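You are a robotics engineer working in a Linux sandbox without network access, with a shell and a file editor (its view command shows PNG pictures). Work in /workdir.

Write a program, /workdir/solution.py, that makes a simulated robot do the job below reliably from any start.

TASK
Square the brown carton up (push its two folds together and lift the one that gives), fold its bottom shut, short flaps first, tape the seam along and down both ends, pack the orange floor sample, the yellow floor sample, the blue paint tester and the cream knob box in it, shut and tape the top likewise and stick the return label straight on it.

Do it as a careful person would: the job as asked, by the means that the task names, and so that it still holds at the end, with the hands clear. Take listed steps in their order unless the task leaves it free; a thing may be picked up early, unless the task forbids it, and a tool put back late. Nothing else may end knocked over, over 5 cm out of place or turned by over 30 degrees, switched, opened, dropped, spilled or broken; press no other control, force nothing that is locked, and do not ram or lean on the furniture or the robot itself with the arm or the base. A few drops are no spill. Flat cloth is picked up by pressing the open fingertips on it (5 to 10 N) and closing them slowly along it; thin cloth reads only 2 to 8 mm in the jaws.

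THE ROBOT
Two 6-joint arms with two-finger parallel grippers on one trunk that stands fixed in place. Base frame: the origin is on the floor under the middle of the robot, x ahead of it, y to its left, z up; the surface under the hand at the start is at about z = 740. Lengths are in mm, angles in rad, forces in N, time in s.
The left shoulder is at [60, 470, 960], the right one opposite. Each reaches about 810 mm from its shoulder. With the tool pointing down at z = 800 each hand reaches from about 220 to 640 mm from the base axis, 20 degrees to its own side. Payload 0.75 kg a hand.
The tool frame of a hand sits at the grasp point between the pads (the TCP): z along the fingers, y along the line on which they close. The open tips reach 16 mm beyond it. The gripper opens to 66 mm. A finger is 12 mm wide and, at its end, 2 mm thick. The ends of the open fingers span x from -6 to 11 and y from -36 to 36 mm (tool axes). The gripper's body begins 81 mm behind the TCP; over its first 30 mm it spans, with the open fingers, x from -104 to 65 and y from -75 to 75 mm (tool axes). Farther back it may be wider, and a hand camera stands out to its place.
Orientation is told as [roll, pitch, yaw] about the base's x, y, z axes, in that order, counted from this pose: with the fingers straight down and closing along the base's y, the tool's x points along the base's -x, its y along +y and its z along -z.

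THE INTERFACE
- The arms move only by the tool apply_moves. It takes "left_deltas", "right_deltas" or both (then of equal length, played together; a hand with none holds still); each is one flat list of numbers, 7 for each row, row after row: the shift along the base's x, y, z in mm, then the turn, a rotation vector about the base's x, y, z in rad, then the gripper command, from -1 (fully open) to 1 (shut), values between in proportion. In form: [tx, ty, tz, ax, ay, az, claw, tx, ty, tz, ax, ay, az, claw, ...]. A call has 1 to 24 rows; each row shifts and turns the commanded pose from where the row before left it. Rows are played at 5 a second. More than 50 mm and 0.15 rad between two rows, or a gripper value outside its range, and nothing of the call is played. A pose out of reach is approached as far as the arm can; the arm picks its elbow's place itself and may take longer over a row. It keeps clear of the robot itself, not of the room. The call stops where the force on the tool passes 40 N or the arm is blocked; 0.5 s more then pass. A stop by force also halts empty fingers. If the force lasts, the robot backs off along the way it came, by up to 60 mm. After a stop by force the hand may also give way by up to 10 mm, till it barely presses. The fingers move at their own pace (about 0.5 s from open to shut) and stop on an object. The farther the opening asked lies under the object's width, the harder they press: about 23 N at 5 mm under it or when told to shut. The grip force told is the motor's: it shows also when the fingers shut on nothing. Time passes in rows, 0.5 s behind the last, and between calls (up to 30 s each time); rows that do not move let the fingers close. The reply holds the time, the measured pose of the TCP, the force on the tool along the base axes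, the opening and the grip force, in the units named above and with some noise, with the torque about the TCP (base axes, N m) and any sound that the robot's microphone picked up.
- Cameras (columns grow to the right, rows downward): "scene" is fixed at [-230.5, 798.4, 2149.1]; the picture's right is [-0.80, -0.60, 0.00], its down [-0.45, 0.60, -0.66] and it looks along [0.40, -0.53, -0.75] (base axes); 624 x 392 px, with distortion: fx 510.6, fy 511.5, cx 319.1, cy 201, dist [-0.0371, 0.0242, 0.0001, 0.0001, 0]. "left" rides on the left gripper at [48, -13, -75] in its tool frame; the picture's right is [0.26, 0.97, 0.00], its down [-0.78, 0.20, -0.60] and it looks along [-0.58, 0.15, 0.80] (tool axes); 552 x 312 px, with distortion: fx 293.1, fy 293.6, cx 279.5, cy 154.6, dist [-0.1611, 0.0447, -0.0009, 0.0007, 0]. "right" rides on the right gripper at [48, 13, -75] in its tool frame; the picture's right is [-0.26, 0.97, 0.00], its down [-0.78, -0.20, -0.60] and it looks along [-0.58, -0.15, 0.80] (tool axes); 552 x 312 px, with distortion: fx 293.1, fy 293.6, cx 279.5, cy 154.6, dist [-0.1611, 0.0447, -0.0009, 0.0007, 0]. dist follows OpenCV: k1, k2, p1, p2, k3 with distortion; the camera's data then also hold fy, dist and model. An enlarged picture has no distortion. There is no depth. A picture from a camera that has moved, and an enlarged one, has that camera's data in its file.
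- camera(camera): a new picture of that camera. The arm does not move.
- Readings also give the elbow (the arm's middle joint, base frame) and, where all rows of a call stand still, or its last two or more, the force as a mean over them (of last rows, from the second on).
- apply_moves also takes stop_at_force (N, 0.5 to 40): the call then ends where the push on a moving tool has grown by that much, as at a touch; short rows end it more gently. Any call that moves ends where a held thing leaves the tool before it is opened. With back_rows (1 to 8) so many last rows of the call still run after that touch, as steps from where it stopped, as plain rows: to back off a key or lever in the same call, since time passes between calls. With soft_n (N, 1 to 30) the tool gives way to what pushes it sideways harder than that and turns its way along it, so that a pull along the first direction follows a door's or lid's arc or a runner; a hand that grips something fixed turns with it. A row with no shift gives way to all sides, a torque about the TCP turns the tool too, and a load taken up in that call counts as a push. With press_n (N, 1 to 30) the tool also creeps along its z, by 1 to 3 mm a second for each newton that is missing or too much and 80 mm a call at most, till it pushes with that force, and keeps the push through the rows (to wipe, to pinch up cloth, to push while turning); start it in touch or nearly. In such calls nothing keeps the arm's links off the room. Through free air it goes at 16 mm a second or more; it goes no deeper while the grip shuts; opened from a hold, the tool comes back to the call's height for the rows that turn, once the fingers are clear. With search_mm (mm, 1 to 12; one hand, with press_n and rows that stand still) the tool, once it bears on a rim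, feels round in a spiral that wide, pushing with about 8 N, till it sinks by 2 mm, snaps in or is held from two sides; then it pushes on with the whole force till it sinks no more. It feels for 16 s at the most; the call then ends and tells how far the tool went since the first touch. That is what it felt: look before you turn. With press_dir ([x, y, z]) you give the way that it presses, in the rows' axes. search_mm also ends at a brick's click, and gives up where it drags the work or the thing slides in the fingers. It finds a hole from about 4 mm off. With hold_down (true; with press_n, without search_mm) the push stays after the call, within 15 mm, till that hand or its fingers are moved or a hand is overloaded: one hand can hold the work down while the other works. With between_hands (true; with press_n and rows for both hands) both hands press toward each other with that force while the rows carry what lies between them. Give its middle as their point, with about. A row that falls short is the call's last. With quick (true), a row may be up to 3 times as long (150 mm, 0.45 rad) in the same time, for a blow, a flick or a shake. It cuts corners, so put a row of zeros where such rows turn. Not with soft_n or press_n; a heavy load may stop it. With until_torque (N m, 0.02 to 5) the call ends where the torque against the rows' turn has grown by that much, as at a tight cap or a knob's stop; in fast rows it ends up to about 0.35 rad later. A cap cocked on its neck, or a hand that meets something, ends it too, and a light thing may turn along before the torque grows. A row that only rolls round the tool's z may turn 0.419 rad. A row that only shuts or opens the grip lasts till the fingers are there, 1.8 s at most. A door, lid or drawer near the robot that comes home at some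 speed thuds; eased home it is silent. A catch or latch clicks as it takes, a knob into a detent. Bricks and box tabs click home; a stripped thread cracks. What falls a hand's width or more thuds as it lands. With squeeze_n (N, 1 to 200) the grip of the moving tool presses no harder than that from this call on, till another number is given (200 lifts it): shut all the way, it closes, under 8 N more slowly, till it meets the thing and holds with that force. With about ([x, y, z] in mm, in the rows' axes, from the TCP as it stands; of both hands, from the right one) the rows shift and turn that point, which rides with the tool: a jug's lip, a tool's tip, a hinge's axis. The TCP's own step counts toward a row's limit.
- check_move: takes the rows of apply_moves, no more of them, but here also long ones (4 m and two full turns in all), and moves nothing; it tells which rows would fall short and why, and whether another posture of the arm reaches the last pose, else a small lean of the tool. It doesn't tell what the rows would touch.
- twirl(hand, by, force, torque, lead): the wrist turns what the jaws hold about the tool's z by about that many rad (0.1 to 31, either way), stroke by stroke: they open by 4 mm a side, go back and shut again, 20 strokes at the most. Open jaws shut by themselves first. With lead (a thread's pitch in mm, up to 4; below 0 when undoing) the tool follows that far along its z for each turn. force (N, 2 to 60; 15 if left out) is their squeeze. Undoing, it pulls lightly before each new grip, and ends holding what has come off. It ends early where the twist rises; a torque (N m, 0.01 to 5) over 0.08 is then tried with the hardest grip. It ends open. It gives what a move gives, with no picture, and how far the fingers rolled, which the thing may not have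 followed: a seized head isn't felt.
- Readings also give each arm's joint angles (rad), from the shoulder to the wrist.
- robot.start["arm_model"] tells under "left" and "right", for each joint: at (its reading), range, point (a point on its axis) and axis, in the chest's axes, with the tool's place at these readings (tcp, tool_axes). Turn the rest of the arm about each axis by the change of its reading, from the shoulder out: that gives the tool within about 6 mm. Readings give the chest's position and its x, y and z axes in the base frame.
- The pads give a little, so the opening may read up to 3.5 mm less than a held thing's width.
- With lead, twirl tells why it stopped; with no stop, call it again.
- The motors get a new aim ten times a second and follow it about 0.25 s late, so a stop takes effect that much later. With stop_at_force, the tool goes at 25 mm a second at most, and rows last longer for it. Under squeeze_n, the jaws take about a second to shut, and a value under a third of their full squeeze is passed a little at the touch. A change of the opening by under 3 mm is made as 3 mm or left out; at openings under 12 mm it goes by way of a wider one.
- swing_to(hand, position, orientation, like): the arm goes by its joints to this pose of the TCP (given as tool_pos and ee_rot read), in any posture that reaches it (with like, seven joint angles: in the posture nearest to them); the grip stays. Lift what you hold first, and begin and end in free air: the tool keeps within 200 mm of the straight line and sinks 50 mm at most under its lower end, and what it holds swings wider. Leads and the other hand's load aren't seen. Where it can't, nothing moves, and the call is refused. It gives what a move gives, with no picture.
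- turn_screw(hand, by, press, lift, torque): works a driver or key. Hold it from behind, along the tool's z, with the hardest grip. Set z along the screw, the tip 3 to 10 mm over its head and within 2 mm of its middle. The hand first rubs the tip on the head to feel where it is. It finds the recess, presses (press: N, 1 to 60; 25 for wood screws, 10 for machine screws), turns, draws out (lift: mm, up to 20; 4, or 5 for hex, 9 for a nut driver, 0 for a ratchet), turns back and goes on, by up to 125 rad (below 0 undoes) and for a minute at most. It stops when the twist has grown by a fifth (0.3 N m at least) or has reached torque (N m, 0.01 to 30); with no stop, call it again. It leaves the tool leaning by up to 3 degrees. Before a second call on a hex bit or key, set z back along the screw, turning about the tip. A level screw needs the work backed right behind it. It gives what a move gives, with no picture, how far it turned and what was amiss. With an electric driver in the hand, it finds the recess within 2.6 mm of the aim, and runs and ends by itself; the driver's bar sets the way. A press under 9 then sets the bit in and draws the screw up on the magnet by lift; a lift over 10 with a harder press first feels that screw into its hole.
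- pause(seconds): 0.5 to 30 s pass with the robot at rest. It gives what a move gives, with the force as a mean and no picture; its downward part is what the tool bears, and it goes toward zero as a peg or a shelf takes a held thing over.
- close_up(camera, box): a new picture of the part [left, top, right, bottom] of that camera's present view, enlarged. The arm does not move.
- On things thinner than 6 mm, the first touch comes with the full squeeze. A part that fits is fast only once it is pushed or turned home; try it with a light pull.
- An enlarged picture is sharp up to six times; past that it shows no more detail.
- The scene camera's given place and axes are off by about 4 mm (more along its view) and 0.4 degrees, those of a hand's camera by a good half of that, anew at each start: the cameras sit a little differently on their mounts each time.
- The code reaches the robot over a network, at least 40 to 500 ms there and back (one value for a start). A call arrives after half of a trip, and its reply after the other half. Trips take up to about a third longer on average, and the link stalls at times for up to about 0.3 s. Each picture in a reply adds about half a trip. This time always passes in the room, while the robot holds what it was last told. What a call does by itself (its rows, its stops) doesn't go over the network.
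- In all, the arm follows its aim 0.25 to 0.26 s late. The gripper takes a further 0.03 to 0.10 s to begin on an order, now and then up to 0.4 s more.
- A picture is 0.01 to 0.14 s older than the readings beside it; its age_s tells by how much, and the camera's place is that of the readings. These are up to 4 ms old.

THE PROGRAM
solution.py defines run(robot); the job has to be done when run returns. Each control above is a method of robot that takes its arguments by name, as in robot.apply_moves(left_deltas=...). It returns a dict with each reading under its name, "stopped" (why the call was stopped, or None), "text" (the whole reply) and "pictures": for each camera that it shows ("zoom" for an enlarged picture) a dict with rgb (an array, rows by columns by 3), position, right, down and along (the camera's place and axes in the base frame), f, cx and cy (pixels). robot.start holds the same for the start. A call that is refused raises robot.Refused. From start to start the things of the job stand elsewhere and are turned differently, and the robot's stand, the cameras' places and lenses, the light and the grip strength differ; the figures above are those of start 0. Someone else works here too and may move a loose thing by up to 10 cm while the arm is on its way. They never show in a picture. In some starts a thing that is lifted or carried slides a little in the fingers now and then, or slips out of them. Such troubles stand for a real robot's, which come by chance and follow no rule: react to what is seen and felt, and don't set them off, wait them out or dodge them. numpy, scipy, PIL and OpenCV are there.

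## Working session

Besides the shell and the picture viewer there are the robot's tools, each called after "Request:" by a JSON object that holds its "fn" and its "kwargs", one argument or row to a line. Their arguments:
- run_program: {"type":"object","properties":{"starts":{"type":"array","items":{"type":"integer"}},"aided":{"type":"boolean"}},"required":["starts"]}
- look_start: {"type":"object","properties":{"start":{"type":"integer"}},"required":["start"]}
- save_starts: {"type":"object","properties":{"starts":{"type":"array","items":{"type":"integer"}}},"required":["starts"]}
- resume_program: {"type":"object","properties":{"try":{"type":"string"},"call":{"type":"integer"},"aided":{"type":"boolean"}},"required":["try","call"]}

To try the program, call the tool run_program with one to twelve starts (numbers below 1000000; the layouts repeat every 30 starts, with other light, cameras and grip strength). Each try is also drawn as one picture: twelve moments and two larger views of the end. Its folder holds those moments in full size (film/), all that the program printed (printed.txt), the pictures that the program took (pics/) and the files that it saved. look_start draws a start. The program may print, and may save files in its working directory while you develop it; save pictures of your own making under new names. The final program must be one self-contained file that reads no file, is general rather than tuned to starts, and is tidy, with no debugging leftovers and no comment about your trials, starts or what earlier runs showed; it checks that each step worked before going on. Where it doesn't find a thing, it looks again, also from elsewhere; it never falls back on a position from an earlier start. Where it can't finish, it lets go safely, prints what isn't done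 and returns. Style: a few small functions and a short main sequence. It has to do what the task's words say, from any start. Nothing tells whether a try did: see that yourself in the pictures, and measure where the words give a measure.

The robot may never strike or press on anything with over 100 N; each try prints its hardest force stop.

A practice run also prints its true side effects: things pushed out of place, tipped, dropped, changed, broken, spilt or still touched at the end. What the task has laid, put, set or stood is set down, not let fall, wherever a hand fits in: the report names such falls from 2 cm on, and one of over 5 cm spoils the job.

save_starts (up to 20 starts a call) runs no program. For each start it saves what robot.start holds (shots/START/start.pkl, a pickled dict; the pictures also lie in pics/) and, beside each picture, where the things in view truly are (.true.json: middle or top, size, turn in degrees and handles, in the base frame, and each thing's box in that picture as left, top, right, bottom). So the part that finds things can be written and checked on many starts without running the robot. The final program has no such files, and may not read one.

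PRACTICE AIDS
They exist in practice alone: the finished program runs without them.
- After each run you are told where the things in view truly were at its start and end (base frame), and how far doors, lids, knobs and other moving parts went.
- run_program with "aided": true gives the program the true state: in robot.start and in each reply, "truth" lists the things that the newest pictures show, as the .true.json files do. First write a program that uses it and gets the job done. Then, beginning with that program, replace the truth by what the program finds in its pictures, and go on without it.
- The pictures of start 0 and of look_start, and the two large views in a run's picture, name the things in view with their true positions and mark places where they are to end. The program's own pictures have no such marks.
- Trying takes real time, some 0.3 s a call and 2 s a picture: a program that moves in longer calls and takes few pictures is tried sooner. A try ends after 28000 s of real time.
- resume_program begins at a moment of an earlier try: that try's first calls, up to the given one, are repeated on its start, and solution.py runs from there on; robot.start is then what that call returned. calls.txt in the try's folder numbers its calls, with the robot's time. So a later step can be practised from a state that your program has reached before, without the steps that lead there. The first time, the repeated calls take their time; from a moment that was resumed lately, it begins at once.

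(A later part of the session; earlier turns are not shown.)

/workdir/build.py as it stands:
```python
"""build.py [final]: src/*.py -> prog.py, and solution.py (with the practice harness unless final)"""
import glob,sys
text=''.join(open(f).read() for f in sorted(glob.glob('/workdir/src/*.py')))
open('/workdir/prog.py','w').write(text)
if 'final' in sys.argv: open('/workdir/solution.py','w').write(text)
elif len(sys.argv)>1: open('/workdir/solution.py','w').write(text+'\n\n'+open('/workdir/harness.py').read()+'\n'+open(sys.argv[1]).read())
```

```bash
cd /workdir; ls; wc -l src/*.py; cat tmp/go.sh; ls runs 2>/dev/null | tail -5
```

```text
__pycache__
build.py
core.py
dev.py
fake.py
fake2.py
geo.py
harness.py
lib.py
pics
prog.py
runs
shots
sight.py
solution.py
src
start0
steps.py
tmp
  134 src/1_poses.py
  156 src/2_solids.py
  218 src/3_sight.py
  247 src/4_arms.py
  181 src/5_survey.py
  278 src/6_carton.py
  206 src/7_goods.py
  237 src/8_tape.py
  173 src/9_main.py
 1830 total
#!/bin/bash
# go.sh [run ckpt [last]] : builds solution.py for a resume
cd /workdir; echo -n > tmp/e0.py
[ -n "$1" ] && { d=$(ls -d runs/$1); echo "RESUME='/workdir/$d/ckpt_$2.pkl'" >> tmp/e0.py; grep "== checkpoint $2 " $d/log.txt; }
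[ -n "$3" ] && echo "LAST=$3" >> tmp/e0.py
python3 build.py tmp/e0.py
095_start3
095_start4
095_start5
095_start6
095_start7
```

```bash
cd /workdir; tmp/go.sh; cat src/1_poses.py src/2_solids.py src/3_sight.py
```

```text
"""Erects a flat carton, tapes its bottom, packs four things in it, tapes its top and labels it.

Lengths are in mm, angles in degrees, forces in N; a pose is a 4 x 4 matrix.
"""
import re
from contextlib import suppress
from copy import copy
from itertools import islice, product

import cv2
import numpy as np
from scipy.spatial.transform import Rotation

LEFT, RIGHT = HANDS = "left", "right"
SIDE = {LEFT: 1, RIGHT: -1}
TABLE = 740.0
OPEN = 66.0


class Trouble(Exception):
    """Something did not work."""


# ---------------------------------------------------------------- poses

def shift(x=0.0, y=0.0, z=0.0):
    pose = np.eye(4)
    pose[:3, 3] = x, y, z
    return pose


def turn(axis, degrees):
    i, j = {"x": (1, 2), "y": (2, 0), "z": (0, 1)}[axis]
    c, s = np.cos(np.radians(degrees)), np.sin(np.radians(degrees))
    pose = np.eye(4)
    pose[i, i], pose[i, j], pose[j, i], pose[j, j] = c, -s, s, c
    return pose


def sincos(degrees):
    return np.sin(np.radians(degrees)), np.cos(np.radians(degrees))


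def pose_of(position, rotation):
    pose = shift(*position)
    pose[:3, :3] = rotation
    return pose


def on_table(x, y, yaw):
    return shift(x, y, TABLE) @ turn("z", yaw)


def yaw_of(pose):
    return np.degrees(np.arctan2(pose[1, 0], pose[0, 0]))


def inverse(pose):
    return pose_of(-pose[:3, :3].T @ pose[:3, 3], pose[:3, :3].T)


def apply(pose, points):
    return np.asarray(points, float) @ pose[:3, :3].T + pose[:3, 3]


def step_between(a, b):
    """Shift and rotation vector (rad), in the base's axes, that lead from pose a to pose b."""
    return np.r_[b[:3, 3] - a[:3, 3], Rotation.from_matrix(b[:3, :3] @ a[:3, :3].T).as_rotvec()]


def stepped(pose, step):
    return pose_of(pose[:3, 3] + step[:3], Rotation.from_rotvec(step[3:]).as_matrix() @ pose[:3, :3])


def nudge(values):
    """The pose of a small shift (mm) and turn (degrees)."""
    return pose_of(values[:3], Rotation.from_rotvec(values[3:], degrees=True).as_matrix())


def lean(azimuth, tilt, roll=0.0):
    """Fingers tilted from straight down toward an azimuth; with no roll they are side by side."""
    return turn("z", azimuth) @ turn("y", 180 - tilt) @ turn("z", roll)


def tip_at(point, attitude, side=0.0):
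    """Tool pose that puts the fingertips' middle, or the spot `side` mm along their line, on a point."""
    return shift(*point) @ attitude @ shift(-2, -side, -16)


# ---------------------------------------------------------------- kinematics

UPPER_ARM, FOREARM, WRIST, CRANK = 305.85, 300.0, 199.8, 11.22
JOINT_LOW = np.array([-168, -98, 8, -168, -99, -167])
JOINT_HIGH = np.array([168, 64, 172, 168, 120, 167])
FRICTION_LAG = np.array([0.17, 0.55, 0.4, 0.2, 0.22, 0.2])
STIFFNESS = np.array([78, 250, 240, 30, 85, 20]) * 1000


def shoulder(hand):
    return np.array([60, 470 * SIDE[hand], 960.0])


def links(hand, q):
    """Poses of the upper arm, the forearm and the tool at these joint angles."""
    upper = shift(*shoulder(hand)) @ turn("z", q[0]) @ turn("y", q[1] + CRANK)
    fore = upper @ shift(z=UPPER_ARM) @ turn("y", q[2] - CRANK) @ turn("z", q[3])
    return upper, fore, fore @ shift(z=FOREARM) @ turn("y", q[4]) @ turn("z", q[5]) @ shift(z=WRIST)


def posture(hand, pose, near=None):
    """Joint angles for a tool pose, with the wrist bent forward or as in a posture nearby."""
    w = apply(pose, [0, 0, -WRIST]) - shoulder(hand)
    d = min(np.linalg.norm(w), UPPER_ARM + FOREARM - 1e-6)
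    bend = 180 - np.degrees(np.arccos((UPPER_ARM**2 + FOREARM**2 - d * d) / (2 * UPPER_ARM * FOREARM)))
    rise = np.arccos((UPPER_ARM**2 + d * d - FOREARM**2) / (2 * UPPER_ARM * d))
    q0, q1 = np.degrees([np.arctan2(w[1], w[0]), np.arctan2(np.hypot(w[0], w[1]), w[2]) - rise])
    m = (turn("z", q0) @ turn("y", q1 + bend)).T @ pose
    wrist = np.arctan2(m[1, 2], m[0, 2]), np.arccos(np.clip(m[2, 2], -1, 1)), np.arctan2(m[2, 1], -m[2, 0])
    q = np.array([q0, q1 - CRANK, bend + CRANK, *np.degrees(wrist)])
    flipped = np.r_[q[:3], q[3] % 360 - 180, -q[4], q[5] % 360 - 180]
    return q if near is None or np.abs(q - near).sum() <= np.abs(flipped - near).sum() else flipped


def deflection(hand, q, force, point):
    """Degrees by which the joints' aims must lead for a point of the tool to exert a force."""
    if not np.any(force):
        return np.zeros(6)
    spots = np.array([apply(links(hand, q + np.degrees(1e-4) * way)[2], point) for way in np.eye(7, 6)])
    return np.degrees((spots[:6] - spots[6]) @ force / 1e-4 / STIFFNESS)


def joint_room(q):
    """Degrees to the nearest joint limit; a nearly straight elbow or wrist counts as one."""
    return min((q - JOINT_LOW).min(), (JOINT_HIGH - q).min(), q[2] - CRANK - 12, q[4] - 4)


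# ---------------------------------------------------------------- solids: boxes, each a pose scaled to the unit cube

def block(low, high):
    low, high = np.array(low, float), np.array(high, float)
    return shift(*(low + high) / 2) @ np.diag([*np.abs(high - low) / 2, 1])


def upright(x, y, length, width, low, high):
    return block([x - length / 2, y - width / 2, low], [x + length / 2, y + width / 2, high])


def halves(solids):
    return np.linalg.norm(solids[:, :3, :3], axis=1)


def corners(solids):
    signs = np.array([[x, y, z, 1] for x in (-1, 1) for y in (-1, 1) for z in (-1, 1)])
    return (signs @ solids.transpose(0, 2, 1))[..., :3].reshape(-1, 3)


def gaps(points, solids):
    """The distance of each point from each solid; below zero inside."""
    half = halves(solids)[:, None]
    outside = np.abs((points - solids[:, None, :3, 3]) @ (solids[:, :3, :3] / half)) - half
    return np.linalg.norm(np.maximum(outside, 0), axis=2) + np.minimum(outside.max(2), 0)


def hidden(points, eye, solids, margin):
    """Which points the solids, grown by a margin, hide from an eye."""
    inverses = np.linalg.inv(solids)
    half = 1 + margin / halves(solids)[:, None]
    start = (inverses[:, :3, :3] @ eye + inverses[:, :3, 3])[:, None]
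    ray = (points - eye) @ inverses[:, :3, :3].transpose(0, 2, 1) + 1e-9
    one, other = (-half - start) / ray, (half - start) / ray
    enter, leave = np.minimum(one, other).max(2), np.maximum(one, other).min(2)
    return ((enter < leave) & (enter > 0) & (enter < 1 - 1.5 / np.linalg.norm(points - eye, axis=1))).any(0)


class Outline:
    """Samples along the edges of solids, but for flush joints. A round solid has rings on its top instead,
    for which `rounds` gives the shares of its width."""

    def __init__(self, solids, spacing, rounds=()):
        owners, places = [], []
        for number, half in enumerate(halves(solids)):
            if number in rounds:
                count = int(np.pi * half[0] / spacing) * 2
                pairs = [[[*np.multiply(share, sincos(360 * k / count + ahead)), 1] for ahead in (0, 2)]
                         for share in rounds[number] for k in range(count)]
            else:
                pairs = [[np.roll([along + ahead / half[axis], a, b], axis) for ahead in (0, 1)]
                         for axis in np.flatnonzero(half > 5) for a in (-1, 1) for b in (-1, 1)
                         for along in np.linspace(-1, 1, 2 * max(2, int(2 * half[axis] / spacing)) + 1)[1::2]]
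            owners += [number] * len(pairs)
            places += pairs
        self.owners, self.places = np.array(owners), np.array(places).transpose(1, 0, 2)
        keep = (gaps(self.on(solids)[0], solids) < 0.4).sum(0) == 1
        self.owners, self.places = self.owners[keep], self.places[:, keep]

    def on(self, solids):
        """The samples, and for each a point a little further along its edge."""
        return np.einsum("nij,knj->kni", solids[self.owners, :3, :3], self.places) + solids[self.owners, :3, 3]


def samples(solids, spacing):
    return Outline(solids, spacing).on(solids)[0]


def apart(solids, others):
    return gaps(samples(solids, 12), others).min()


def hand_solids(hand, opening):
    """The gripper in its tool frame: twelve slices of the fingers, then rail, body and cameras."""
    solids = []
    for front, back in ((16, 8), (8, -4), (-4, -20), (-20, -38), (-38, -55), (-55, -81)):
        flare = min((16 - (front + back) / 2) / 71, 1)
        solids += [block([-4 - 18 * flare, side * opening / 2, front],
                         [8 + 19 * flare, side * (opening / 2 + 2 + 26 * flare), back]) for side in (1, -1)]
    return np.array(solids + [upright(-5, 0, 60, 150, -105, -81), upright(0, 0, 70, 70, -215, -105),
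                              upright(-85, 0, 46, 44, -140, -83), upright(-50, 0, 40, 44, -140, -115),
                              upright(50, -13 * SIDE[hand], 30, 28, -92, -62)])


def arm_solids(hand, q, gripper):
    upper, fore, tool = links(hand, q)
    return np.array([*tool @ gripper, fore @ upright(0, 0, 56, 56, 0, FOREARM),
                     upper @ upright(0, 0, 70, 70, 0, UPPER_ARM)])


FURNITURE = np.array([block([250, -900, 700], [950, 600, TABLE]), block([-200, -700, 500], [175, 700, 822])])
BENCH = block([260, -560, TABLE], [790, 400, TABLE + 75])


# ---------------------------------------------------------------- the things

class Thing:
    """Boxes that follow from a few values: x, y and yaw on a base, then the angles of any joints."""

    def __init__(self, name, boxes=(), rounds=(), colour=None, turning=90, weight=0.8, values=(0, 0, 0)):
        self.name, self.boxes, self.rounds, self.colour, self.turning = name, np.array(boxes), rounds, colour, turning
        self.weight, self.values, self.base = weight, np.array(values, float), shift(z=TABLE)

    def shape(self, joints):
        return self.boxes

    def pose(self, values=None):
        x, y, yaw = (self.values if values is None else values)[:3]
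        return self.base @ shift(x, y) @ turn("z", yaw)

    def solids(self, values=None):
        return self.pose(values) @ self.shape((self.values if values is None else values)[3:])


class Carton(Thing):
    """The carton: x runs across the seam, y along it. Lying, its open end faces -x; standing, upward.

    Its joints are the angle between its walls, then the near, right, far and left flap of that end.
    """

    def __init__(self):
        super().__init__("carton", values=(0, 0, 0, 2, 0, 0, 0, 0))
        self.pitch, self.sealed = 0, False

    def shape(self, joints):
        wall, *flaps = joints
        sin, cos = sincos(wall)
        solids, corner = [], turn("y", self.pitch) @ turn("z", -90) @ shift(-110 - 80 * cos, 0, -80 * sin)
        for k, flap in enumerate(flaps):
            length, hinge, bend = (160, 47, 180 - wall) if k % 2 else (220, 50.5, wall)
            solids += [corner @ block([0, -hinge, -3], [length, hinge, 0])]
            solids += [corner @ shift(y=end * hinge) @ turn("x", end * angle)
                       @ block([3, 0, -3], [length - 3, end * 80, 0]) for end, angle in ((-1, flap), (1, 90 * self.sealed))]
            corner = corner @ shift(length) @ turn("y", -bend)
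        return shift(z=self.height(wall)) @ np.array(solids)

    def covers(self, points):
        """Whether it lies flat under these points."""
        return self.values[3] < 10 and (np.abs(apply(inverse(self.pose()), points)[:, :2]) < [125, 180]).all()

    def height(self, wall=90):
        """Of its middle above the table."""
        return (53.5 if self.sealed else 130.5) if self.pitch else 3 + 80 * sincos(wall)[0]


def make_things():
    """The label on its feeder, the tape gun (hub, roll, roller, handle) and the goods, as they are packed."""
    return [Thing("label", [upright(0, 0, 114, 76, 74.4, 75), upright(30, 0, 110, 117, 0, 72.5)], (), "white", 60),
            Thing("tape gun", [upright(0, 0, 74.5, 74.5, 50, 55), upright(0, 0, 107, 107, 5, 54),
                               upright(103, -59.5, 23, 23, 3, 55), upright(-124, -27, 130, 18, 10, 46)], {0: [1], 1: [1], 2: [1]}, "red", weight=3),
            Thing("orange sample", [upright(0, 0, 100, 50, 0, 20)], (), "orange"),
            Thing("yellow sample", [upright(0, 0, 120, 48, 0, 20)], (), "yellow"),
            Thing("knob box", [upright(0, 0, 70, 45, 0, 38)], (), "white"),
            Thing("paint tester", [upright(0, 0, 54, 54, 0, 41)], {0: [0.83, 1]}, "blue", 0)]


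# ---------------------------------------------------------------- pictures

def grid(*axes):
    return np.stack(np.meshgrid(*axes, indexing="ij"), -1).reshape(-1, len(axes))


def span(reach, step):
    return np.arange(-(reach // step), reach // step + 1) * step


def normals_of(pixels):
    tangent = pixels[1] - pixels[0]
    return tangent[..., ::-1] * [1, -1] / (np.linalg.norm(tangent, axis=-1, keepdims=True) + 1e-9)


def contrast(slopes, normals):
    """How clearly an edge with these normals shows in the colour slopes."""
    across = ((slopes[..., :3] * normals[..., :1] + slopes[..., 3:] * normals[..., 1:])**2).sum(-1)
    return np.maximum(np.sqrt(across) - 1.5 * np.sqrt(np.abs((slopes**2).sum(-1) - across)), 0)


class View:
    """A picture with its camera, and the parts of the robot that stand in its way."""

    def __init__(self, picture):
        axes = np.column_stack([picture["right"], picture["down"], picture["along"]])
        self.pose = self.told = pose_of(picture["position"], Rotation.from_matrix(axes).as_matrix())
        self.rgb, self.blockers = np.array(picture["rgb"]), np.zeros((0, 4, 4))
        self.focus = np.array([picture["f"], picture.get("fy", picture["f"])])
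        self.centre = np.array([picture["cx"], picture["cy"]])
        self.bend = picture.get("dist", np.zeros(5))
        self.size = np.array(self.rgb.shape[1::-1])
        tone = cv2.GaussianBlur(np.log(self.rgb.astype(np.float32) + 25), (0, 0), 0.7)
        self.slopes = np.dstack([cv2.Sobel(tone, -1, 1, 0), cv2.Sobel(tone, -1, 0, 1)]) / 8

    def project(self, points, pose=None):
        local = apply(inverse(self.pose if pose is None else pose), points)
        depth = np.maximum(local[..., 2], 1)
        x, y = np.clip(local[..., 0] / depth, -3, 3), np.clip(local[..., 1] / depth, -3, 3)
        k1, k2, p1, p2, k3 = self.bend
        r = x * x + y * y
        return self.centre + self.focus * np.stack([x * k + 2 * p1 * x * y + p2 * (r + 2 * x * x),
                                                    y * k + 2 * p2 * x * y + p1 * (r + 2 * y * y)], -1)

    def scale(self, point):
        """Pixels to the millimetre."""
        return self.focus[0] / np.linalg.norm(point - self.pose[:3, 3])

    def frames(self, pixels):
        return ((pixels > 3) & (pixels < self.size - 4)).all(-1)

    def shows(self, points, solids=()):
        seen = self.frames(self.project(points))
        for obstacles, margin in ((self.pose @ self.blockers, 2.0), (solids, -0.2)):
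            if len(obstacles) and seen.any():
                seen[seen] = ~hidden(points[seen], self.pose[:3, 3], obstacles, margin)
        return seen

    def at(self, image, pixels):
        columns, rows = np.moveaxis(np.clip(np.rint(pixels), 0, self.size - 1).astype(int), -1, 0)
        return image[rows, columns]

    def edges(self, slack):
        """For eight directions, how surely an edge runs within some pixels: from 0 to 1."""
        strength = [contrast(self.slopes, np.float32(sincos(90 - 22.5 * k))) for k in range(8)]
        wide = cv2.dilate(np.dstack(strength), np.ones((2 * int(slack) + 1,) * 2, np.uint8))
        wide = cv2.GaussianBlur(wide, (0, 0), 0.5 + slack / 3)
        return wide / (wide + 0.04)

    def support(self, edges, pixels):
        """How much better than chance rows of projected samples lie on edges."""
        normals = normals_of(pixels)
        bins = np.rint(np.arctan2(normals[..., 1], normals[..., 0]) * 8 / np.pi).astype(int) % 8
        columns, rows = np.moveaxis(np.clip(np.rint(pixels[0]), 0, self.size - 1).astype(int), -1, 0)
        return ((edges[rows, columns, bins] - 0.2) * self.frames(pixels[0])).sum(-1)

    def match(self, points, solids, reach):
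        """The samples in sight, their normals, the nearest clear edge point along each, and its weight."""
        seen = self.shows(points[0], solids)
        pixels = self.project(points[:, seen])
        normals, steps = normals_of(pixels), span(reach + 1, 0.5)
        if not seen.any():
            return seen, normals, pixels[0], np.zeros(0)
        line = pixels[0][:, None] + steps[:, None] * normals[:, None]
        lines = np.float32([line + k * normals[:, None, ::-1] * [1, -1] for k in (-1.5, 0, 1.5)])
        profile = sum(contrast(cv2.remap(self.slopes, one, None, cv2.INTER_LINEAR), normals[:, None]) for one in lines) / 3
        before, here, after = profile[:, :-2], profile[:, 1:-1], profile[:, 2:]
        clear = here / (here + 0.06) * (here >= before) * (here > after) * (here > 0.012)
        best = np.arange(len(line)), (clear * np.exp(-(steps[1:-1] / reach)**2)).argmax(1)
        peak = (after - before) / (2 * (2 * here - before - after) + 1e-6)
        offset = steps[1:-1][best[1]] + 0.5 * np.clip(peak[best], -1, 1)
        return seen, normals, pixels[0] + offset[:, None] * normals, clear[best]

    def tints(self, points):
        """Redness, yellowness and brightness at points, each against the table's; NaN where it is black."""
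        image = cv2.GaussianBlur(self.rgb.astype(np.float32), (0, 0), 0.8) + 8
        pixels = self.project(grid(range(300, 760, 10), range(-600, 400, 10), [TABLE]))
        wood = self.at(image, pixels[self.frames(pixels)])
        wood = wood[(wood[:, 0] > 1.25 * wood[:, 2]) & (wood[:, 0] > 58)]
        pixels = self.project(points)
        logs = np.log(self.at(image, pixels) / (np.median(wood, 0) if len(wood) > 30 else [172, 129, 90]))
        logs[~self.frames(pixels) | (logs.max(-1) < -1)] = np.nan
        red, green, blue = np.moveaxis(logs, -1, 0)
        return red - green, green - blue, green


COLOURS = {"white": lambda red, yellow, light: (abs(red + 0.28) < 0.14) & (yellow < -0.13) & (light > 0.15),
           "red": lambda red, yellow, light: (red > 0.45) & (yellow < 0.12),
           "blue": lambda red, yellow, light: red < -0.43,
           "yellow": lambda red, yellow, light: (yellow > 0.18) & (red < 0.03),
           "orange": lambda red, yellow, light: (red + 0.3 * np.maximum(light, 0) > 0.13) & (yellow > -0.1)}


def coloured(views, colour, points, solids=()):
    """For each point, the share of the views in which it has a colour."""
    votes, voters = 0.0, 0.3
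    for view in views:
        tints = view.tints(points)
        seen = np.isfinite(tints[0])
        if len(solids):
            seen &= ~hidden(points, view.pose[:3, 3], solids, 4.0)
        votes, voters = votes + (seen & COLOURS[colour](*tints)), voters + seen
    return votes / voters


# ---------------------------------------------------------------- fitting things to pictures

def solve(views, matches, outline, model, values, prior, spread, tolerance):
    """One robust Gauss-Newton step; the model gives the cameras' poses and the solids for its values."""
    def misfit(trial):
        poses, solids = model(trial)
        points = outline.on(solids)[0]
        return np.concatenate([((view.project(points[seen], pose) - targets) * normals).sum(1)
                               for view, pose, (seen, normals, targets, _) in zip(views, poses, matches)])

    errors, ways = misfit(values), np.diag(spread)[spread > 0]
    slopes = np.array([(misfit(values + 1e-3 * way) - errors) / 1e-3 for way in ways])
    weighted = slopes * np.concatenate([match[3] for match in matches]) / (1 + (errors / tolerance)**2)
    pull = (values - prior)[spread > 0] / spread[spread > 0]
    return values - np.linalg.solve(weighted @ slopes.T + np.eye(len(ways)), weighted @ errors + pull) @ ways


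def refine(views, outline, model, values, prior, spread, reaches, others=()):
    """Draws a model onto the nearest edges; gives its values and the share of its outline that lies on one."""
    for reach in reaches:
        poses, solids = model(values)
        for view, pose in zip(views, poses):
            view.pose = pose
        matches = [view.match(outline.on(solids), np.array([*solids, *others]), reach) for view in views]
        values = solve(views, matches, outline, model, values, prior, np.array(spread, float), reach / 3)
    weights = np.concatenate([match[3] for match in matches])
    return values, (weights > 0).sum() / (len(weights) + 5)


def sweep(views, thing, outline, reach, yaws, step, others):
    """The values, on a grid of places and yaws, at which a thing's outline fits the views best."""
    moves = grid(span(reach, step), span(reach, step), [0])
    edges = [view.edges(0.6 * step * view.scale(thing.pose()[:3, 3])) for view in views]
    best = -np.inf, thing.values
    for yaw in yaws:
        values = np.r_[thing.values[:2], thing.values[2] + yaw, thing.values[3:]]
        solids, scores = thing.solids(values), 0
        points = outline.on(solids)
        for view, edge in zip(views, edges):
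            seen = points[:, None, view.shows(points[0], np.array([*solids, *others]))]
            scores += view.support(edge, view.project(seen + (moves @ thing.base[:3, :3].T)[:, None]))
        values[:2] += moves[scores.argmax(), :2]
        best = max(best, (scores.max(), values), key=lambda entry: entry[0])
    return best[1]


def swing(views, thing, outline, joints, others):
    """Sets each joint, within its (low, high) range, to the angle that fits the views best."""
    edges = [view.edges(2 * view.scale(thing.pose()[:3, 3])) for view in views]

    def score(values):
        solids = thing.solids(values)
        points = outline.on(solids)
        return sum(view.support(edge, view.project(points[:, view.shows(points[0], np.array([*solids, *others]))]))
                   for view, edge in zip(views, edges))

    for k, (low, high) in joints.items():
        thing.values = max((np.r_[thing.values[:k], angle, thing.values[k + 1:]]
                            for angle in np.arange(low, high + 1, 3)), key=score)


def locate(views, thing, reach, turning, joints=None, others=(), step=5):
    """Fits a thing to the views, starting from its present values, and tells how well it fits (0 to 1)."""
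    joints = joints or {}
    size = np.linalg.norm(corners(thing.solids()) - thing.pose()[:3, 3], axis=1).max()
    pace = 1.4 * np.degrees(step / size)
    for _ in range(2 if joints else 1):
        outline = Outline(thing.solids(), size / 9, thing.rounds)
        thing.values = sweep(views, thing, outline, reach, span(turning, pace), step, others)
        if joints:
            swing(views, thing, outline, joints, others)
    thing.values = sweep(views, thing, outline, 1.5 * step, span(min(turning, pace), pace / 2), step / 3, others)
    spread = [10, 10, 10 if turning else 0] + [10 * (k in joints) for k in range(3, len(thing.values))]
    poses, outline = [view.pose for view in views], Outline(thing.solids(), size / 25, thing.rounds)
    thing.values, fit = refine(views, outline, lambda values: (poses, thing.solids(values)), thing.values,
                               thing.values, spread, (step + 1, 4, 3, 2, 1.5), others)
    return fit


def align(view, solids):
    """Turns and shifts a camera of unsure pose until it sees solids where they are."""
    outline, edges, start = Outline(solids, 8), view.edges(1), view.pose
    points = outline.on(solids)[:, ::2]
    points, moves = points[:, view.shows(points[0], solids)], grid(span(36, 2), span(36, 2))
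    scores = {roll: view.support(edges, view.project(points, start @ turn("z", roll))[:, None] + moves[:, None])
              for roll in span(6, 2)}
    roll = max(scores, key=lambda angle: scores[angle].max())
    right, down = np.degrees(moves[scores[roll].argmax()] / view.focus)
    return refine([view], outline, lambda values: ([start @ nudge(values)], solids), np.array([0, 0, 0, down, -right, roll]),
                  np.zeros(6), [12, 12, 12, 4, 4, 4], (8, 6, 5, 4, 3, 2, 1.5))[1]
```

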